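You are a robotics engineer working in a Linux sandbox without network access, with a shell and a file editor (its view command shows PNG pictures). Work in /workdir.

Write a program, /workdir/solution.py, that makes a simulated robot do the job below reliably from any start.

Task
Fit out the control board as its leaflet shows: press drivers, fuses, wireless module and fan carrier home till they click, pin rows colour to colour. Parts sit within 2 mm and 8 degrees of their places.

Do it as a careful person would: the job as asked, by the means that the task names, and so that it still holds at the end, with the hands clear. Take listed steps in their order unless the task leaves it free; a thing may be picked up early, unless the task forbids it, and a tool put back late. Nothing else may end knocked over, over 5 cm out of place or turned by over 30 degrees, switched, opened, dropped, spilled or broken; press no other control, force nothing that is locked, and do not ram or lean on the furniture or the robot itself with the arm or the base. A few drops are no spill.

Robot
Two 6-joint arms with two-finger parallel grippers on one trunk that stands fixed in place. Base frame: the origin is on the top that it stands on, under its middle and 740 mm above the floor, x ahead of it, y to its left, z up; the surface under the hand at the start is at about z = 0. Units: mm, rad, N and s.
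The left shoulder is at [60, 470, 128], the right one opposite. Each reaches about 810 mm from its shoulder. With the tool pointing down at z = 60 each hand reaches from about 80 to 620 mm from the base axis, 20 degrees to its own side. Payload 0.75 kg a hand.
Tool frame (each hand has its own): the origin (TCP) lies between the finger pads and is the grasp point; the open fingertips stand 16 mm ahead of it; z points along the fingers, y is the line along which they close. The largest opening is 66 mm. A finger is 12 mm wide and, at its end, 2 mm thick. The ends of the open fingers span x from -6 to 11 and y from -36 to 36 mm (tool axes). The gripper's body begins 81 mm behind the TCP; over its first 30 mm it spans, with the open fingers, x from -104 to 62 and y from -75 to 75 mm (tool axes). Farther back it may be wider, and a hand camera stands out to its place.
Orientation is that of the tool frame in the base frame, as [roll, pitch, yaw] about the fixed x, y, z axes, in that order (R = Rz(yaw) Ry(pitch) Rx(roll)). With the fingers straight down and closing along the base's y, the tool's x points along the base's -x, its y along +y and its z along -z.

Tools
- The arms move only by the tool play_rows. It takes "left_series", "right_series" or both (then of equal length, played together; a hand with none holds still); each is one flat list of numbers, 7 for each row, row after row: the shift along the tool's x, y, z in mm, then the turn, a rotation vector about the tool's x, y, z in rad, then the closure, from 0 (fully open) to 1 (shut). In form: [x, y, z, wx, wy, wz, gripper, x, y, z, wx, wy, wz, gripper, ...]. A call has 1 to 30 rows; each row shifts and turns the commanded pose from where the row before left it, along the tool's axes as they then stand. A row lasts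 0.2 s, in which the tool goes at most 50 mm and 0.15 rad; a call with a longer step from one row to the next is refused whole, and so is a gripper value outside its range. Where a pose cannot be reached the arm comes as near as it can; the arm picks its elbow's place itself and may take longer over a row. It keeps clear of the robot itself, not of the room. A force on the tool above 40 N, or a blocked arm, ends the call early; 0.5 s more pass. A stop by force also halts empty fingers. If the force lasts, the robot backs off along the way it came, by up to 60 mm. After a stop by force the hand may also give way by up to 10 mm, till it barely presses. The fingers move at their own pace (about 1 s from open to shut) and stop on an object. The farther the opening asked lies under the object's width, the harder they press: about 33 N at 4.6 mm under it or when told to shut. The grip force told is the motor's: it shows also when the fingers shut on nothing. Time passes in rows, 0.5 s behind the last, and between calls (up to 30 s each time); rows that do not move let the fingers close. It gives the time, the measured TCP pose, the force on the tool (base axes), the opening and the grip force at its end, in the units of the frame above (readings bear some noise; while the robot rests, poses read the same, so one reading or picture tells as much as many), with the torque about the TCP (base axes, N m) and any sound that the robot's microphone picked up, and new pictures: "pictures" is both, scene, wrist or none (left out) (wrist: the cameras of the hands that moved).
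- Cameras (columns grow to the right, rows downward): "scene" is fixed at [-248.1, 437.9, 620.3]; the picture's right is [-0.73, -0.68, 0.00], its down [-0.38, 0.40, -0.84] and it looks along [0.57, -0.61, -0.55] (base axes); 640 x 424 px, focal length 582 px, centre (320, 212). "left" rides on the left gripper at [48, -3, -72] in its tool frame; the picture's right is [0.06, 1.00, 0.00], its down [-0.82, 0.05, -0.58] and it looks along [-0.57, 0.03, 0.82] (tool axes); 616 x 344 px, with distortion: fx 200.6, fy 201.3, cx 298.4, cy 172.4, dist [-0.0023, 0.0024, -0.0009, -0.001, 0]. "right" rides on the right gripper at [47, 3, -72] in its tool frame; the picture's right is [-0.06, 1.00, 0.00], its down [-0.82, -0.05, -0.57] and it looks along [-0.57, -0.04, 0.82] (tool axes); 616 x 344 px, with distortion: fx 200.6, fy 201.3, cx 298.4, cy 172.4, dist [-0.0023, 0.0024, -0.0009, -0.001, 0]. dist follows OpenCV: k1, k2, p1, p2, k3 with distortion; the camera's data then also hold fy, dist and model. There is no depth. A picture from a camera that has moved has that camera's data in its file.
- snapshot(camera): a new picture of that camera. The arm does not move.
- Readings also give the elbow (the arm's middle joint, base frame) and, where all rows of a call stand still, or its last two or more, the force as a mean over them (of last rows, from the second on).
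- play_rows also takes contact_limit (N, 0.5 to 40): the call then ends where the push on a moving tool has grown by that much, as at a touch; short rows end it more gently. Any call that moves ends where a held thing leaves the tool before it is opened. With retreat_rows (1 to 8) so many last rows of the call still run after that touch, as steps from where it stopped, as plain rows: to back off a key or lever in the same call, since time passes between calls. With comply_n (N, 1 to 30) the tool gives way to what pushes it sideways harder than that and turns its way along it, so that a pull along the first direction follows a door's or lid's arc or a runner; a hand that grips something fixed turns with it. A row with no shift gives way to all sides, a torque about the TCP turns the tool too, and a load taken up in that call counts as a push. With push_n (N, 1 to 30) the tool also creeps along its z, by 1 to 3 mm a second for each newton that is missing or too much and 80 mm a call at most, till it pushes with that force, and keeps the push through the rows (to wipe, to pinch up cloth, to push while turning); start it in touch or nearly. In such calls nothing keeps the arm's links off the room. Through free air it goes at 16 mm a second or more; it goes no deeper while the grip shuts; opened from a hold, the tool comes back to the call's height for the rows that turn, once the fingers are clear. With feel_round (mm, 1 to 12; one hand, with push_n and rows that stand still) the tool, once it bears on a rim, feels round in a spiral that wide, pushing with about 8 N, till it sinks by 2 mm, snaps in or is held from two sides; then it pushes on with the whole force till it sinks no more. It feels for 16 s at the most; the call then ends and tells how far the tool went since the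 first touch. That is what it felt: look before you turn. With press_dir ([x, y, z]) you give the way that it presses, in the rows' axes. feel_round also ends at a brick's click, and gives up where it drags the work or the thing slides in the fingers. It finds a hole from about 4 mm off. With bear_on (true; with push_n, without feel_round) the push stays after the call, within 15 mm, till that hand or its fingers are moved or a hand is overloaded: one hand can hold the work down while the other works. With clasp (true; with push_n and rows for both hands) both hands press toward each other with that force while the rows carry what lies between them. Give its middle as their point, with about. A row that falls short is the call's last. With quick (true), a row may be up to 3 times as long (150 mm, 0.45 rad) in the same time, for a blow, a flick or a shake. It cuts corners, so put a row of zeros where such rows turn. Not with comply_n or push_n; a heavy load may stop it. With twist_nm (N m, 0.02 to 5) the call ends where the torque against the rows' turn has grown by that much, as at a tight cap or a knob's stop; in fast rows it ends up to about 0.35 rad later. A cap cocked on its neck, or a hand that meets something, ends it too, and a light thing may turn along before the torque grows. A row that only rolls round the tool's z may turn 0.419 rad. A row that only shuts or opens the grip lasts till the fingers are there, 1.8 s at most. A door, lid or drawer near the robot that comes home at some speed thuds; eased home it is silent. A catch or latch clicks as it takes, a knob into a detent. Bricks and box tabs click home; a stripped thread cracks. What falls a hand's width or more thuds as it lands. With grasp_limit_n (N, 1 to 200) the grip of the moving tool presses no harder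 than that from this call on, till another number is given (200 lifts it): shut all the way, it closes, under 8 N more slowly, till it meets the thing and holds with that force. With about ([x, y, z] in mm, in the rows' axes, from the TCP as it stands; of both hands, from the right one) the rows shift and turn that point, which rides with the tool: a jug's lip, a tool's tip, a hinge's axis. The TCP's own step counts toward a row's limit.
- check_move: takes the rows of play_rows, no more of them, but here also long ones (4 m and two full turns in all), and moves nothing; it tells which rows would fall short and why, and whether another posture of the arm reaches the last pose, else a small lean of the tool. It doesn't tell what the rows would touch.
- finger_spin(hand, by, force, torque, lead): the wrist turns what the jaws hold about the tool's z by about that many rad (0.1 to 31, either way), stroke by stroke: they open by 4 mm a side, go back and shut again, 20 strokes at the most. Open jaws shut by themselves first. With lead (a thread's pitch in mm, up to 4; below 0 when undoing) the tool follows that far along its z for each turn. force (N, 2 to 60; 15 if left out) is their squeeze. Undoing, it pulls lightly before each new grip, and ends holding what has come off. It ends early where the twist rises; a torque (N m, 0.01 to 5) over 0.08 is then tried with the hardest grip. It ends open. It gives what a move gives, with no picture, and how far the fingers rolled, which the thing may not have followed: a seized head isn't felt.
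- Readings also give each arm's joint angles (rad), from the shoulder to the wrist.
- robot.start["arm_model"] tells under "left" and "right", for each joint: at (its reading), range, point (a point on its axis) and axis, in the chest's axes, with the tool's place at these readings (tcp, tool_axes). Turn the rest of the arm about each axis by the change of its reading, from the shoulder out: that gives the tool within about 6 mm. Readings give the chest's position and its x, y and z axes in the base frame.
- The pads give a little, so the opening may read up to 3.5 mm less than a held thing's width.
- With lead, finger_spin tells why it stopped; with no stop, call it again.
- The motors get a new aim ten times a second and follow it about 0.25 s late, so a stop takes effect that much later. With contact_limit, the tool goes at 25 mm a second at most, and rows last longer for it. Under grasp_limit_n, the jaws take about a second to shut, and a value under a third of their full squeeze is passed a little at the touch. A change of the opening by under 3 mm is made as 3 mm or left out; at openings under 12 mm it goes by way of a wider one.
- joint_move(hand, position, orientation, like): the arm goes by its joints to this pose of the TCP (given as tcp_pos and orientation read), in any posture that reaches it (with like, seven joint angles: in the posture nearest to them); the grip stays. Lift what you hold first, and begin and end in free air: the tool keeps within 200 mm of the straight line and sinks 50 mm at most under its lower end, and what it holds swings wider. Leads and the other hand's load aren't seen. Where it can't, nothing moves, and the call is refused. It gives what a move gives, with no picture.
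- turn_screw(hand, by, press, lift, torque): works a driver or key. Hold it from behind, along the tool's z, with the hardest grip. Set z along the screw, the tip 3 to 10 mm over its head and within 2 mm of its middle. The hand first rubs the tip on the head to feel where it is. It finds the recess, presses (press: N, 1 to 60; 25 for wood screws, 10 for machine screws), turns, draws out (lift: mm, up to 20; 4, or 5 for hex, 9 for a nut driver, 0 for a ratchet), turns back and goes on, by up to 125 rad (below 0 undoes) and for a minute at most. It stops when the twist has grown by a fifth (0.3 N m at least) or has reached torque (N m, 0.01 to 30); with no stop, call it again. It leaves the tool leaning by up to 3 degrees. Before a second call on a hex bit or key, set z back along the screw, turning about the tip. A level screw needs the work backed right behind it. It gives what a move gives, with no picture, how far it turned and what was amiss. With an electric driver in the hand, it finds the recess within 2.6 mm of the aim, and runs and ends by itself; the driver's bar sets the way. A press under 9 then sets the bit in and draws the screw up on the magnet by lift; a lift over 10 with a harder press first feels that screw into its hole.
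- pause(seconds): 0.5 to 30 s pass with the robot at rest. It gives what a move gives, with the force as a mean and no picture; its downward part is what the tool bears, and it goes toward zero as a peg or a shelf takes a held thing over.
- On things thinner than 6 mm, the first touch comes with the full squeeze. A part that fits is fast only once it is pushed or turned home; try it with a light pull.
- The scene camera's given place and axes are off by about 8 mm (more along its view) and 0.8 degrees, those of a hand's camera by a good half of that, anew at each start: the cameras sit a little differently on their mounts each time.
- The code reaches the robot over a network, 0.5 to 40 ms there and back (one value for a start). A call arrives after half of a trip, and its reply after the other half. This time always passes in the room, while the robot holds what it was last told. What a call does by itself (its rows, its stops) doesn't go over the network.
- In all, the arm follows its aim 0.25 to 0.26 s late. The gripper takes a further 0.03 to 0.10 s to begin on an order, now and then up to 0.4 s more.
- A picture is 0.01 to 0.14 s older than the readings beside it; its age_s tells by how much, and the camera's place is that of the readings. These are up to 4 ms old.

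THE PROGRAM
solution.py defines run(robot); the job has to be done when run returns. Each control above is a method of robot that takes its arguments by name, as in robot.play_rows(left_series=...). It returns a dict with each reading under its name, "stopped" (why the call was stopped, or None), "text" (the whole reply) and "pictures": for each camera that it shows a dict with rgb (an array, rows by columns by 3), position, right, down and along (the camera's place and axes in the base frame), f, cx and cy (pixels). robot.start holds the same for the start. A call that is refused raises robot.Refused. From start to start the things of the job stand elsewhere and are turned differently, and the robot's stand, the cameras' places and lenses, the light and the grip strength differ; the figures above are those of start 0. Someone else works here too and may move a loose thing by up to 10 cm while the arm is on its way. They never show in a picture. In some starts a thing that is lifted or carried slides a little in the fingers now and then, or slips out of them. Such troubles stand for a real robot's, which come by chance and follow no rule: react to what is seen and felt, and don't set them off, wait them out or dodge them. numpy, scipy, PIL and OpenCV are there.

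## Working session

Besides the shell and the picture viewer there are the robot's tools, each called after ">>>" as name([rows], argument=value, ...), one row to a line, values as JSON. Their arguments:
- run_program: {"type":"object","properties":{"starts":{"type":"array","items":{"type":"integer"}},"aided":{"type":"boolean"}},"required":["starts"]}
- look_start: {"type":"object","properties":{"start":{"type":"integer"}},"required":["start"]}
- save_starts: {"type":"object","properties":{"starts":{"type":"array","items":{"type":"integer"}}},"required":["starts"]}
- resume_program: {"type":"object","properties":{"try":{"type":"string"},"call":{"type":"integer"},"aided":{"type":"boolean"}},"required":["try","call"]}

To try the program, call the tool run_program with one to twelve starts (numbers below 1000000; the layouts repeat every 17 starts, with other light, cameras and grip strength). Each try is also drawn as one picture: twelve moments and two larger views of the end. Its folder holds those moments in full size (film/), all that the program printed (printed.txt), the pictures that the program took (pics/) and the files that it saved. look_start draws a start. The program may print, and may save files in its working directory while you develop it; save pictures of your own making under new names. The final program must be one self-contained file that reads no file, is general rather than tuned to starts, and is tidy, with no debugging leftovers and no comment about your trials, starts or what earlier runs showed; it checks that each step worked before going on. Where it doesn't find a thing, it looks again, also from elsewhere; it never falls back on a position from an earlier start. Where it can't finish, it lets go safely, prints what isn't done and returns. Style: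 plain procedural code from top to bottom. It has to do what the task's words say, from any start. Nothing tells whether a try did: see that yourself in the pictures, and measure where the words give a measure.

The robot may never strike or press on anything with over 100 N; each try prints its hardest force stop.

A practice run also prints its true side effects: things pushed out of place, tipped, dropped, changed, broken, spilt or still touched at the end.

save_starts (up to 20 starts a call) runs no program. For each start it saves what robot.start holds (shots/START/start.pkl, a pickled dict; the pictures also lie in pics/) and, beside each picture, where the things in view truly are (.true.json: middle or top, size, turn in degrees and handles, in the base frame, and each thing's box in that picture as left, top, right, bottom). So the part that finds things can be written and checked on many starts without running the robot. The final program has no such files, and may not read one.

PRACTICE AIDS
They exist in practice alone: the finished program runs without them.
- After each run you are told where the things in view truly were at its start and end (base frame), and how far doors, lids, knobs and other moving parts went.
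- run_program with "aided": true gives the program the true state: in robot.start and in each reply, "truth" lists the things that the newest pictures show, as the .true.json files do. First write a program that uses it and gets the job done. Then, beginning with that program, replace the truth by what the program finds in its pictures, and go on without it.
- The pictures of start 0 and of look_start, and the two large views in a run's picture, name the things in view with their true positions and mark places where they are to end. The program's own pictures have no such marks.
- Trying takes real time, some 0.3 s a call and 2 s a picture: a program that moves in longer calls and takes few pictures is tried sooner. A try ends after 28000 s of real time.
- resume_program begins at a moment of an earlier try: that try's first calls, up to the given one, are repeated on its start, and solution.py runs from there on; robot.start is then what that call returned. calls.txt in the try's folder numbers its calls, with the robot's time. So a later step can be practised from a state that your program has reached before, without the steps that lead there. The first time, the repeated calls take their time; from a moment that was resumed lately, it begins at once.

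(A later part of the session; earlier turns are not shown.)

View /workdir/v/a.png

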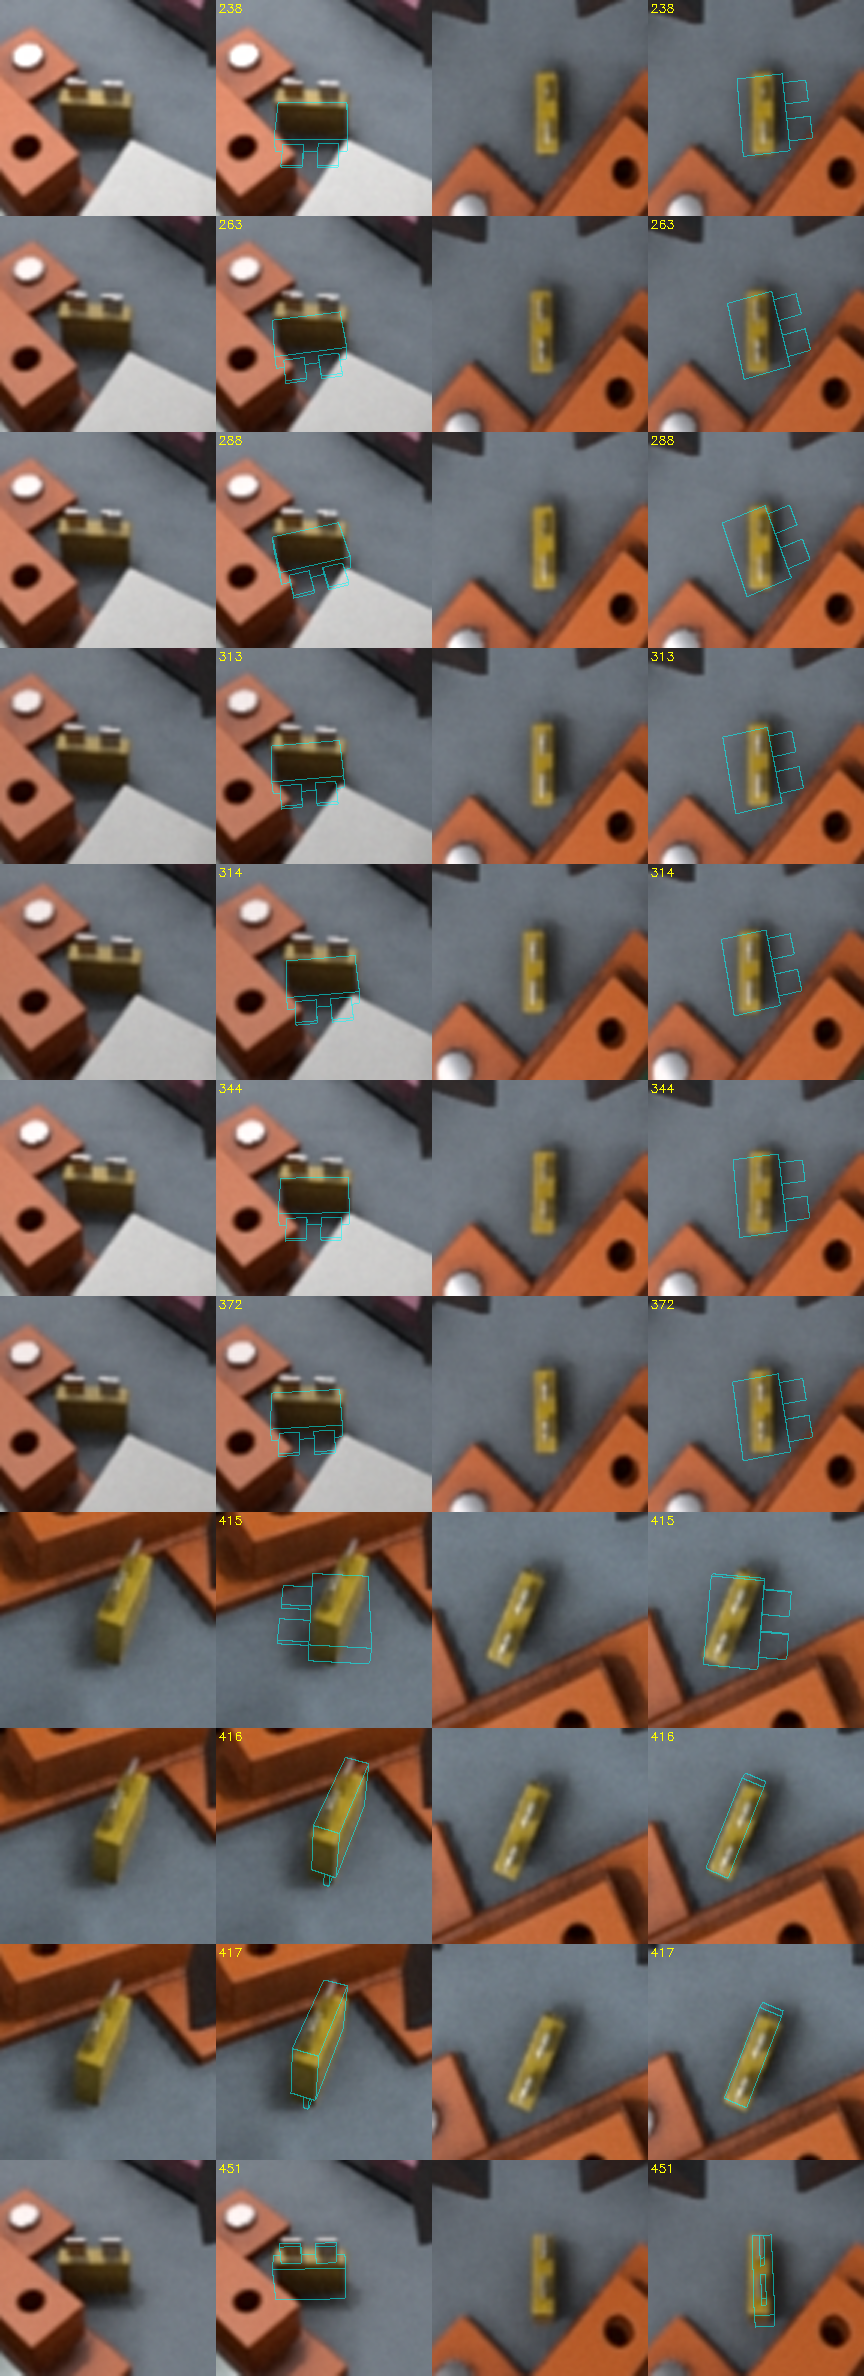

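```bash
cd /workdir && wc -l src/*.py && cat mk.sh fin.sh && cat src/a_base.py src/b_models.py
```

```text
  368 src/a_base.py
  107 src/b_models.py
  225 src/c_see.py
  251 src/d_fit.py
  232 src/e_find.py
  137 src/f_plan.py
  111 src/g_survey.py
  501 src/h_work.py
 1932 total
cd /workdir; python - <<'P'
import glob
open('sol.py','w').write('\n\n'.join(open(f).read().rstrip('\n')+'\n' for f in sorted(glob.glob('src/[a-z]_*.py'))))
P
cd /workdir; sh mk.sh; grep -v '# DEBUG' sol.py > final.py; python -c "import final"
"""Fit out the control board: four motor drivers, two fuses, wireless module, fan carrier.

Both wrist cameras find the things by comparing box models with the pictures. The bolted board
and tray serve to calibrate the arms. A part that lies on its side is picked by the left hand
and passed to the right one, which takes it from its top and presses it home.
"""
import itertools

import cv2
import numpy as np
from scipy.optimize import least_squares
from scipy.spatial.transform import Rotation

cv2.setNumThreads(1)

SIDE = {'left': 1.0, 'right': -1.0}
OTHER = {'left': 'right', 'right': 'left'}
UP = np.array([0.0, 0.0, 1.0])

link = {}       # the robot, what was heard, the map of unknown things, the random numbers
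arms = {}       # by hand: commanded pose, readings, calibration, what it holds
things = {}     # by name: kind and pose in the base frame


class Setback(Exception):
    """A step did not work; the part is looked for again."""


MISHAPS = (Setback, ValueError, cv2.error)      # the last two: a picture that shows too little to reckon with


# ---------------------------------------------------------------- poses

def rot(vector):
    return cv2.Rodrigues(np.asarray(vector, float))[0]


def turn(axis, degrees):
    return rot(np.radians(degrees) * np.eye(3)['xyz'.index(axis)])


def rotvec(R):
    return Rotation.from_matrix(R).as_rotvec()


def pose(R=None, p=(0, 0, 0)):
    T = np.eye(4)
    if R is not None:
        T[:3, :3] = R
    T[:3, 3] = p
    return T


def shift(x, y, z):
    return pose(None, (x, y, z))


def inv(T):
    return pose(T[:3, :3].T, -T[:3, :3].T @ T[:3, 3])


def apply(T, points):
    return np.asarray(points, float) @ T[:3, :3].T + T[:3, 3]


def nudge(T, step):
    """T moved by a shift and a rotation vector along its own axes."""
    return T @ pose(rot(step[3:]), step[:3])


def between(A, B):
    """The step that nudges A onto B."""
    D = inv(A) @ B
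    return np.r_[D[:3, 3], rotvec(D[:3, :3])]


def apart(A, B):
    """Distance in mm and angle in degrees."""
    step = between(A, B)
    return np.linalg.norm(step[:3]), np.degrees(np.linalg.norm(step[3:]))


def carry_step(T):
    """Matrix that turns a step of a frame into the step of the frame fixed to it at T."""
    R = T[:3, :3].T
    return np.block([[R, -R @ np.cross(np.eye(3), T[:3, 3])], [np.zeros((3, 3)), R]])


def unit(vector):
    return np.asarray(vector, float) / np.linalg.norm(vector)


def heading(azimuth, elevation):
    a, e = np.radians([azimuth, elevation])
    return np.array([np.cos(a) * np.cos(e), np.sin(a) * np.cos(e), np.sin(e)])


def axes(z, y):
    """Rotation with this z and, as near as may be, this y."""
    x = unit(np.cross(y, z))
    return np.array([x, np.cross(unit(z), x), unit(z)]).T


# ---------------------------------------------------------------- arms

JOINT_LOW = np.array([-2.0, -1.0, 0.38, -2.6, 0.25, -2.9])
JOINT_HIGH = np.array([2.6, 1.15, 2.75, 2.6, 2.1, 2.9])
FRICTION = np.array([3.5, 14.0, 8.0, 3.5, 3.5, 3.5]) / 1000     # rad that a joint trails its aim
QUARTER = pose(turn('y', 90))
TIP = shift(3.5, 0, 16)     # between the ends of the fingers


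def forward(hand, q):
    s = -SIDE[hand]
    return (pose(rot([0, 0, s * q[0]]) @ rot([0, q[1], 0]), [60, -470 * s, 128])
            @ pose(rot([0, q[2] - np.pi / 2, 0]) @ rot([s * q[3], 0, 0]), [59.55, 0, 300])
            @ pose(rot([0, q[4], 0]) @ rot([s * q[5], 0, 0]), [300, 0, 0])
            @ shift(199.8, 0, 0) @ QUARTER)


def backward(hand, T):
    """Joint angles, elbow up, that put the tool at T; beyond reach the arm is stretched out."""
    s = -SIDE[hand]
    wrist = T[:3, 3] - 199.8 * T[:3, 2] - [60, -470 * s, 128]
    swing, level = np.arctan2(wrist[1], wrist[0]), np.hypot(wrist[0], wrist[1])
    span, upper = np.linalg.norm(wrist), np.hypot(59.55, 300)
    rise = np.arctan2(wrist[2], level) + np.arccos(
        np.clip((upper ** 2 + span ** 2 - 300 ** 2) / (2 * upper * span), -1, 1))
    fall = np.arccos(np.clip((span ** 2 - upper ** 2 - 300 ** 2) / (2 * upper * 300), -1, 1)) - rise
    shoulder = np.pi / 2 - rise - np.arctan2(59.55, 300)
    R = (rot([0, 0, swing]) @ rot([0, fall, 0])).T @ T[:3, :3] @ QUARTER[:3, :3].T
    return np.array([s * swing, shoulder, fall - shoulder + np.pi / 2,
                     s * np.arctan2(R[1, 0], -R[2, 0]), np.arccos(np.clip(R[0, 0], -1, 1)),
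                     s * np.arctan2(R[0, 1], R[0, 2])])


def tool_at(hand, q=None):
    """True pose of the tool at these readings, or at the latest ones."""
    return forward(hand, (arms[hand]['q'] if q is None else q) + arms[hand]['offsets'])


def joints_for(hand, T):
    """The readings at which the tool truly is at T."""
    return backward(hand, T) - arms[hand]['offsets']


def joint_room(hand, T):
    """Distance in rad from the nearest joint limit; negative where T cannot be reached."""
    q = joints_for(hand, T)
    return min((q - JOINT_LOW).min(), (JOINT_HIGH - q).min())


def read_pose(reply, hand):
    return pose(Rotation.from_euler('xyz', reply[hand + '_orientation']).as_matrix(),
                reply[hand + '_tcp_pos'])


def note_readings(reply):
    for hand, arm in arms.items():
        arm['q'] = backward(hand, read_pose(reply, hand))
        arm['gap'] = reply[hand + '_finger_gap']
        arm['squeeze'] = reply[hand + '_gripper_force']
        arm['force'] = np.array(reply[hand + '_force'], float)


def play(hand, aims, pictures='none', **options):
    """Command one hand through these joint aims; returns the last reply."""
    arm = arms[hand]
    poses = [forward(hand, q) for q in aims]
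    while True:
        batch, poses = poses[:30], poses[30:]
        rows = [np.r_[between(A, B), arm['grip']] for A, B in zip([arm['aim']] + batch, batch)]
        try:
            reply = link['robot'].play_rows(**{hand + '_series': np.ravel(rows).tolist()},
                                            pictures='none' if poses else pictures, **options)
        except link['robot'].Refused as refusal:
            raise Setback(str(refusal))
        note_readings(reply)
        heard = ' '.join(line for line in reply['text'].splitlines() if line.startswith('heard'))
        link['clicks'] += 'snap' in heard
        if 'pop' in heard:
            link['doubtful'] = [name for name in JOBS if name not in unfinished()]
        if 'heard' in reply['text']: print('   HEARD', [l for l in reply['text'].splitlines() if 'heard' in l])  # DEBUG
        if reply['stopped']: print('   STOPPED', hand, reply['stopped'], arm['gap'], arm['force'])  # DEBUG
        arm['aim'] = read_pose(reply, hand) if reply['stopped'] or 'push_n' in options else batch[-1]
        if arm['holds'] and (arm['gap'] < 0.5 * arm['holds']['width'] or 'left the' in (reply['stopped'] or '')):
            arm['holds'] = None
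            raise Setback('it slipped from the %s hand' % hand)
        if reply['stopped'] or not poses:
            return reply


def in_steps(hand, corners, pace):
    """Joint aims from the present one through these, in rows of at most pace mm."""
    aims, q = [], backward(hand, arms[hand]['aim'])
    for goal in corners:
        count = 1
        while True:
            qs = np.linspace(q, goal, count + 1)
            poses = [forward(hand, each) for each in qs]
            worst = (np.array([apart(A, B) for A, B in zip(poses, poses[1:])]) / [pace, 8.0]).max()
            if worst <= 1:
                break
            count = max(count + 1, int(count * worst))
        aims += list(qs[1:])
        q = goal
    return aims


def lead(way):
    """How far each aim must lie ahead for the joints to go this way against their friction."""
    return FRICTION * np.clip(way / 0.002, -1, 1)


def swing(hand, stations, pace=42.0, **options):
    """Move by the joints through these readings; where they end corrects the notion of the aim."""
    arm, starts = arms[hand], [arms[hand]['q']] + stations
    aims = in_steps(hand, [b + lead(b - a) for a, b in zip(starts, stations)], pace)
    reply = play(hand, aims + aims[-1:], **options)
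    if not reply['stopped']:
        miss, moved = arm['q'] - stations[-1], np.abs(starts[-1] - starts[-2]) > 2 * FRICTION
        arm['aim'] = forward(hand, backward(hand, arm['aim']) + miss - (1 - 0.5 * moved) * np.clip(miss, -0.03, 0.03))
    return reply


def glide(hand, T, pace=15.0, **options):
    """Move the tool to T on a straight line."""
    A = tool_at(hand)
    step = between(A, T)
    count = int(np.ceil(max(np.linalg.norm(step[:3]) / 30, np.linalg.norm(step[3:]) / 0.15, 1)))
    return swing(hand, [joints_for(hand, nudge(A, step * (i + 1) / count)) for i in range(count)], pace, **options)


def amends(hand, T, joints, lever):
    """The change of these joints that brings the fingertips nearest to T, and how much that is in mm.

    Errors of angle count as they would at the end of this lever."""
    def miss(q):
        return between(tool_at(hand, q) @ TIP, T @ TIP) * [1, 1, 1, lever, lever, lever]

    q = arms[hand]['q']
    rates = np.array([miss(q) - miss(q + 1e-4 * each) for each in np.diag(joints)]).T / 1e-4
    way = np.linalg.solve(rates.T @ rates + 10 ** 2 * np.eye(6), rates.T @ miss(q))
    return way, np.linalg.norm(rates @ way)


def inch(hand, way, joints):
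    """A small step; for these joints it also takes up most of the play that friction leaves."""
    q, aim = arms[hand]['q'], backward(hand, arms[hand]['aim'])
    slack = np.clip(FRICTION - (aim - q) * np.sign(way), 0, 2 * FRICTION) * joints
    play(hand, [aim + way + 0.6 * slack * np.clip(way / 0.002, -1, 1)])


def settle(hand, T, within=0.8):
    """Glide to T and make up for what is left without the shoulder's lift, which sticks the most."""
    joints, stopped = [1, 0, 1, 1, 1, 1], glide(hand, T, 8)['stopped']
    for _ in range(4):
        way, length = amends(hand, T, joints, 30)
        if length < within or stopped or arms[hand]['force'] @ T[:3, 2] < -20:
            return
        inch(hand, 0.8 * way * min(3 / length, 1), joints)


def sink(hand, T, lever):
    """Come down to just over T in steps that never reverse shoulder and elbow; the other joints keep it in line."""
    joints = [1, 0, 0, 1, 1, 1]
    glide(hand, shift(0, 0, 6) @ T, 8)
    for _ in range(7):
        height = (tool_at(hand) @ TIP - T @ TIP)[2, 3]
        if height < 1.5:
            return
        fall = joints_for(hand, shift(0, 0, -min(1.5, height - 0.8)) @ tool_at(hand)) - arms[hand]['q']
        inch(hand, fall + 0.8 * amends(hand, shift(0, 0, height) @ T, joints, lever)[0], joints)


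def stay(hand, rows=1, **options):
    return play(hand, [backward(hand, arms[hand]['aim'])] * rows, **options)


def open_to(hand, gap):
    """The fingers go to this gap during the next rows."""
    arms[hand]['grip'] = float(np.clip(1 - gap / 66.0, 0, 1))


def set_gap(hand, gap):
    open_to(hand, gap)
    stay(hand)


# ---------------------------------------------------------------- pictures

# Sections of a finger in the tool frame: z, the span in x, the span in y beyond half the gap.
FINGER = np.array([[16, -1.6, 8.5, 0.1, 1.5], [-24, -16.0, 16.4, 4.1, 19.7],
                   [-44, -23.2, 25.0, 6.1, 29.0], [-72, -33.3, 25.0, 8.9, 32.0]])


def finger_corners(gap, sign, margin=0.0):
    """Corners of the sections of one finger, grown by margin."""
    return np.array([[[x, sign * (gap / 2 + y), z + margin]
                      for x in (x0 - margin, x1 + margin) for y in (y0 - margin, y1 + margin)]
                     for z, x0, x1, y0, y1 in FINGER])


def view_from(reply, hand):
    """A picture without distortion, with the readings that go with it."""
    picture = reply['pictures'][hand]
    K = np.array([[picture['f'], 0, picture['cx']], [0, picture.get('fy', picture['f']), picture['cy']],
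                  [0, 0, 1.0]])
    maps = cv2.initUndistortRectifyMap(K, np.array(picture.get('dist', np.zeros(5)), float), None, K,
                                       picture['rgb'].shape[1::-1], cv2.CV_32FC1)
    rgb = cv2.remap(np.ascontiguousarray(picture['rgb']), *maps, cv2.INTER_CUBIC,
                    borderMode=cv2.BORDER_REPLICATE)
    return dict(hand=hand, rgb=rgb, K=K, q={h: arms[h]['q'] for h in arms},
                gap={h: arms[h]['gap'] for h in arms})


def snap(hand):
    return view_from(link['robot'].snapshot(camera=hand), hand)


def camera_of(view):
    hand = view['hand']
    return tool_at(hand, view['q'][hand]) @ arms[hand]['mount']


def pixels(K, points):
    depth = np.maximum(points[..., 2:], 3.0)
    return points[..., :2] / depth * [K[0, 0], K[1, 1]] + K[:2, 2]


def fill_hull(mask, K, points):
    points = points[points[:, 2] > 3]
    if len(points):
        outline = cv2.convexHull(np.clip(pixels(K, points) * 8, -3e4, 3e4).astype(np.int32))
        cv2.fillConvexPoly(mask, outline, 0, shift=3)


def unhidden(view):
    """1 where the fingers of neither hand are in the way; a finger behind what it holds hides nothing."""
    mask = np.ones(view['rgb'].shape[:2], np.uint8)
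    to_camera = inv(camera_of(view))
    for hand in arms:
        T = to_camera @ tool_at(hand, view['q'][hand])
        for sign in (1, -1):
            if hand == view['hand'] or not arms[hand]['holds'] or sign * inv(T)[1, 3] > -20:
                corners = apply(T, finger_corners(view['gap'][hand], sign, 0.8 if hand == view['hand'] else 1.5))
                for near, far in zip(corners, corners[1:]):
                    fill_hull(mask, view['K'], np.linspace(near, far, 8).reshape(-1, 3))
    return mask


def looking_at(hand, target, distance, azimuth, elevation, low=0.0):
    """Tool pose whose camera sees target from that side; low turns the view past it."""
    away = heading(azimuth, elevation)
    R = turn('z', azimuth + 180) @ turn('y', elevation - 55 - low) @ np.diag([-1.0, 1.0, -1.0])
    return pose(R, np.asarray(target) + distance * away - R @ arms[hand]['mount'][:3, 3])


def begin(robot):
    link.update(robot=robot, clicks=0, misses=0, doubtful=[], clutter=np.zeros(MAP_SHAPE, np.float32),
                random=np.random.default_rng(0))
    things.clear()
    for hand in SIDE:
        picture, tool = robot.start['pictures'][hand], read_pose(robot.start, hand)
        R = Rotation.from_matrix(np.array([picture['right'], picture['down'], picture['along']]).T)
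        mount = inv(tool) @ pose(R.as_matrix(), picture['position'])
        arms[hand] = dict(aim=tool, grip=0.0, offsets=np.zeros(6), mount=mount, holds=None)
    note_readings(robot.start)
# ---------------------------------------------------------------- what the things look like

(TABLE, ORANGE, GREEN, RED, BLACK, WHITE, YELLOW, PINK, BLUE, GOLD, NAVY, STEEL, BRASS, ANY) = range(14)

# Colour against that of the table, least and most brightness of a face, spread of the hue.
COLOURS = np.array([
    [1.00, 1.00, 1.00, 0.45, 1.20, 0.035], [1.58, 0.78, 0.36, 0.28, 1.40, 0.11],
    [0.38, 0.62, 0.44, 0.40, 2.00, 0.12], [1.45, 0.42, 0.41, 0.22, 1.60, 0.14],
    [0.43, 0.39, 0.38, 0.20, 1.45, 0.09], [1.85, 1.72, 1.58, 0.33, 1.40, 0.05],
    [1.62, 1.25, 0.33, 0.18, 1.40, 0.12], [1.50, 0.95, 1.05, 0.25, 1.40, 0.08],
    [0.27, 0.56, 1.06, 0.30, 1.80, 0.13], [1.25, 0.86, 0.17, 0.30, 1.80, 0.12],
    [0.35, 0.41, 0.66, 0.35, 1.50, 0.10], [1.15, 1.09, 1.05, 0.45, 2.00, 0.05],
    [1.00, 0.84, 0.60, 0.30, 1.90, 0.12]])
PALEST = {YELLOW: 0.4, GOLD: 0.5}       # share of the hue that is left under glare; 0.6 for the others

# The leaflet's order: each part's kind and the place of its underside on the board.
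SOCKET_TOP = 20.7
JOBS = {'driver X': ('blue', 17.6, 51, SOCKET_TOP), 'driver Y': ('blue', 17.6, 17, SOCKET_TOP),
        'driver Z': ('blue', 17.6, -17, SOCKET_TOP), 'driver E': ('gold', 17.6, -51, SOCKET_TOP),
        '10 A fuse': ('red', -27.3, 52.05, 20.55), '20 A fuse': ('yellow', -27.3, 16, 20.55),
        'wireless module': ('module', -26.3, -46.1, SOCKET_TOP), 'fan carrier': ('carrier', 17.55, 0, 16.5)}


def blocks(colour, xs, ys, length, width, z0, z1):
    """A group of equal boxes, one at each x and y."""
    return [[x - length / 2, y - width / 2, z0, x + length / 2, y + width / 2, z1, colour]
            for x in np.atleast_1d(xs) for y in np.atleast_1d(ys)]


def spaced(count, pitch):
    return (np.arange(count) - (count - 1) / 2) * pitch


def both(a):
    return np.array([-a, a])


def header(colour, x, ys, length, width, pins, rows):
    """Sockets with a coloured and a black row of holes."""
    ys = np.atleast_1d(ys)
    return [blocks(colour, x, ys + width / 4, length, width / 2, 11.9, SOCKET_TOP),
            blocks(BLACK, x, ys - width / 4, length, width / 2, 11.9, SOCKET_TOP),
            blocks(BLACK, x + spaced(pins, 2.54), ys + rows / 2, 2.0, 2.0, SOCKET_TOP, SOCKET_TOP + 0.02)]


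def board_shape():
    groups = [blocks(ORANGE, -0.8, 0, 111.4, 188.4, 0, 3.7), blocks(GREEN, 0, 0, 100.4, 144.2, 10.3, 11.9),
              blocks(BLACK, 0, 0, 97.4, 141.2, 3.7, 10.3), blocks(WHITE, 42.6, spaced(4, 34), 6.3, 13.3, 11.9, 19.1),
              blocks(BLACK, -24.5, -15, 13.8, 13.8, 11.9, 13.8)]
    groups += header(RED, 17.6, spaced(4, 34), 24.6, 19.4, 8, 12.7) + header(WHITE, -26.3, -46.1, 29.7, 24.5, 10, 17.8)
    for colour, y in ((RED, 52.05), (YELLOW, 16.0)):
        groups += [blocks(colour, -27.3, y, 10.1, 23.1, 11.9, 20.55),
                   blocks(BLACK, -27.3, y + both(4.6), 1.8, 5.95, 20.55, 20.57)]
    for y in both(1):
        groups += [blocks(ORANGE, 17.6, 83.9 * y, 48.2, 16, 3.7, 16.5), blocks(ORANGE, 0, 104.5 * y, 23.8, 23.8, 0, 3.7),
                   blocks(BLACK, 17.55 + both(14), 84 * y, 5.75, 5.75, 16.5, 16.52)]
    return groups


def tray_shape():
    ys = spaced(4, 45)
    return ([blocks(BLACK, 0.1, 0, 93.6, 171.4, 0, 5)] + [blocks(PINK, 26, y, 34, 30, 5, 14) for y in ys]
            + [blocks(PINK, -26, y, 34, 30, 5, 14) for y in ys[1:]]
            + [blocks(BLACK, 26, np.add.outer(ys, both(6.35)).ravel(), 20.9, 2.6, 14, 14.02),
               blocks(BLACK, -26, ys[1] + both(8.9), 25.9, 2.6, 14, 14.02),
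               blocks(BLACK, -26, np.add.outer(ys[2:], both(4.6)).ravel(), 2.4, 6.6, 14, 14.02)])


def driver_shape(sink, plate):
    return [blocks(RED, 0, 6.35, 20.3, 2.5, 0, 2.35), blocks(BLACK, 0, -6.35, 20.3, 2.5, 0, 2.35),
            blocks(plate, 0, 0, 20.3, 15.3, 2.35, 3.95), blocks(BLACK, 0, 0, 9, 9, 3.95, 5.05),
            blocks(sink, 0, 0, 14.9, 11.2, 5.05, 16.9), blocks(sink, 0, spaced(4, 2.25), 14.94, 1.4, 6.9, 16.92),
            blocks(BRASS, spaced(8, 2.54), both(6.35), 1.1, 1.1, -6, 0)]


def module_shape():
    return [blocks(WHITE, 0, 8.9, 25.4, 2.3, 0, 2.8), blocks(BLACK, 0, -8.9, 25.4, 2.3, 0, 2.8),
            blocks(NAVY, 0, 0, 25.4, 20.2, 2.8, 4.4), blocks(WHITE, 0, 8.9, 25.4, 2.35, 4.4, 4.95),
            blocks(BLACK, 0, -8.9, 25.4, 2.35, 4.4, 4.95), blocks(STEEL, -3.2, 0, 16, 13.6, 4.4, 8.35),
            blocks(STEEL, 9.1, 0, 5.5, 14, 4.4, 4.45), blocks(BRASS, spaced(10, 2.54), both(8.9), 0.7, 0.7, -6, 0)]


def fuse_shape(colour):
    return [blocks(colour, 0, 0, 4.85, 19, 0, 12.15), blocks(STEEL, 0, both(4.6), 1.1, 5.4, -6.3, 0)]


def carrier_shape():
    return [blocks(WHITE, 0, 0, 43.8, 180, 26, 30), blocks(WHITE, 0, both(84.1), 43, 11.8, 0, 26),
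            blocks(BLACK, 0, 0, 39.8, 39.8, 30, 39.6), blocks(WHITE, both(14), both(84), 4.6, 4.6, -8, 0)]


def fan_shape():
    return carrier_shape()[2:3]


def extruder_shape():
    return [blocks(ANY, 0, 0, 84, 164, 0, 80), blocks(ANY, 0, 0, 40, 120, 80, 106)]


def nuts_shape():
    """The extruder's cover nuts, by which it is found, over a point of its foot."""
    return [blocks(YELLOW, 0, both(45), 19, 19, 90, 104), blocks(STEEL, 0, 0, 1, 1, 0, 1)]


def leaflet_shape():
    """A sheet that leans back on its stand, as a flight of steps."""
    return [[[0.5 * z, -210, z, 190, 210, z + 12, ANY] for z in range(0, 264, 12)]]
```

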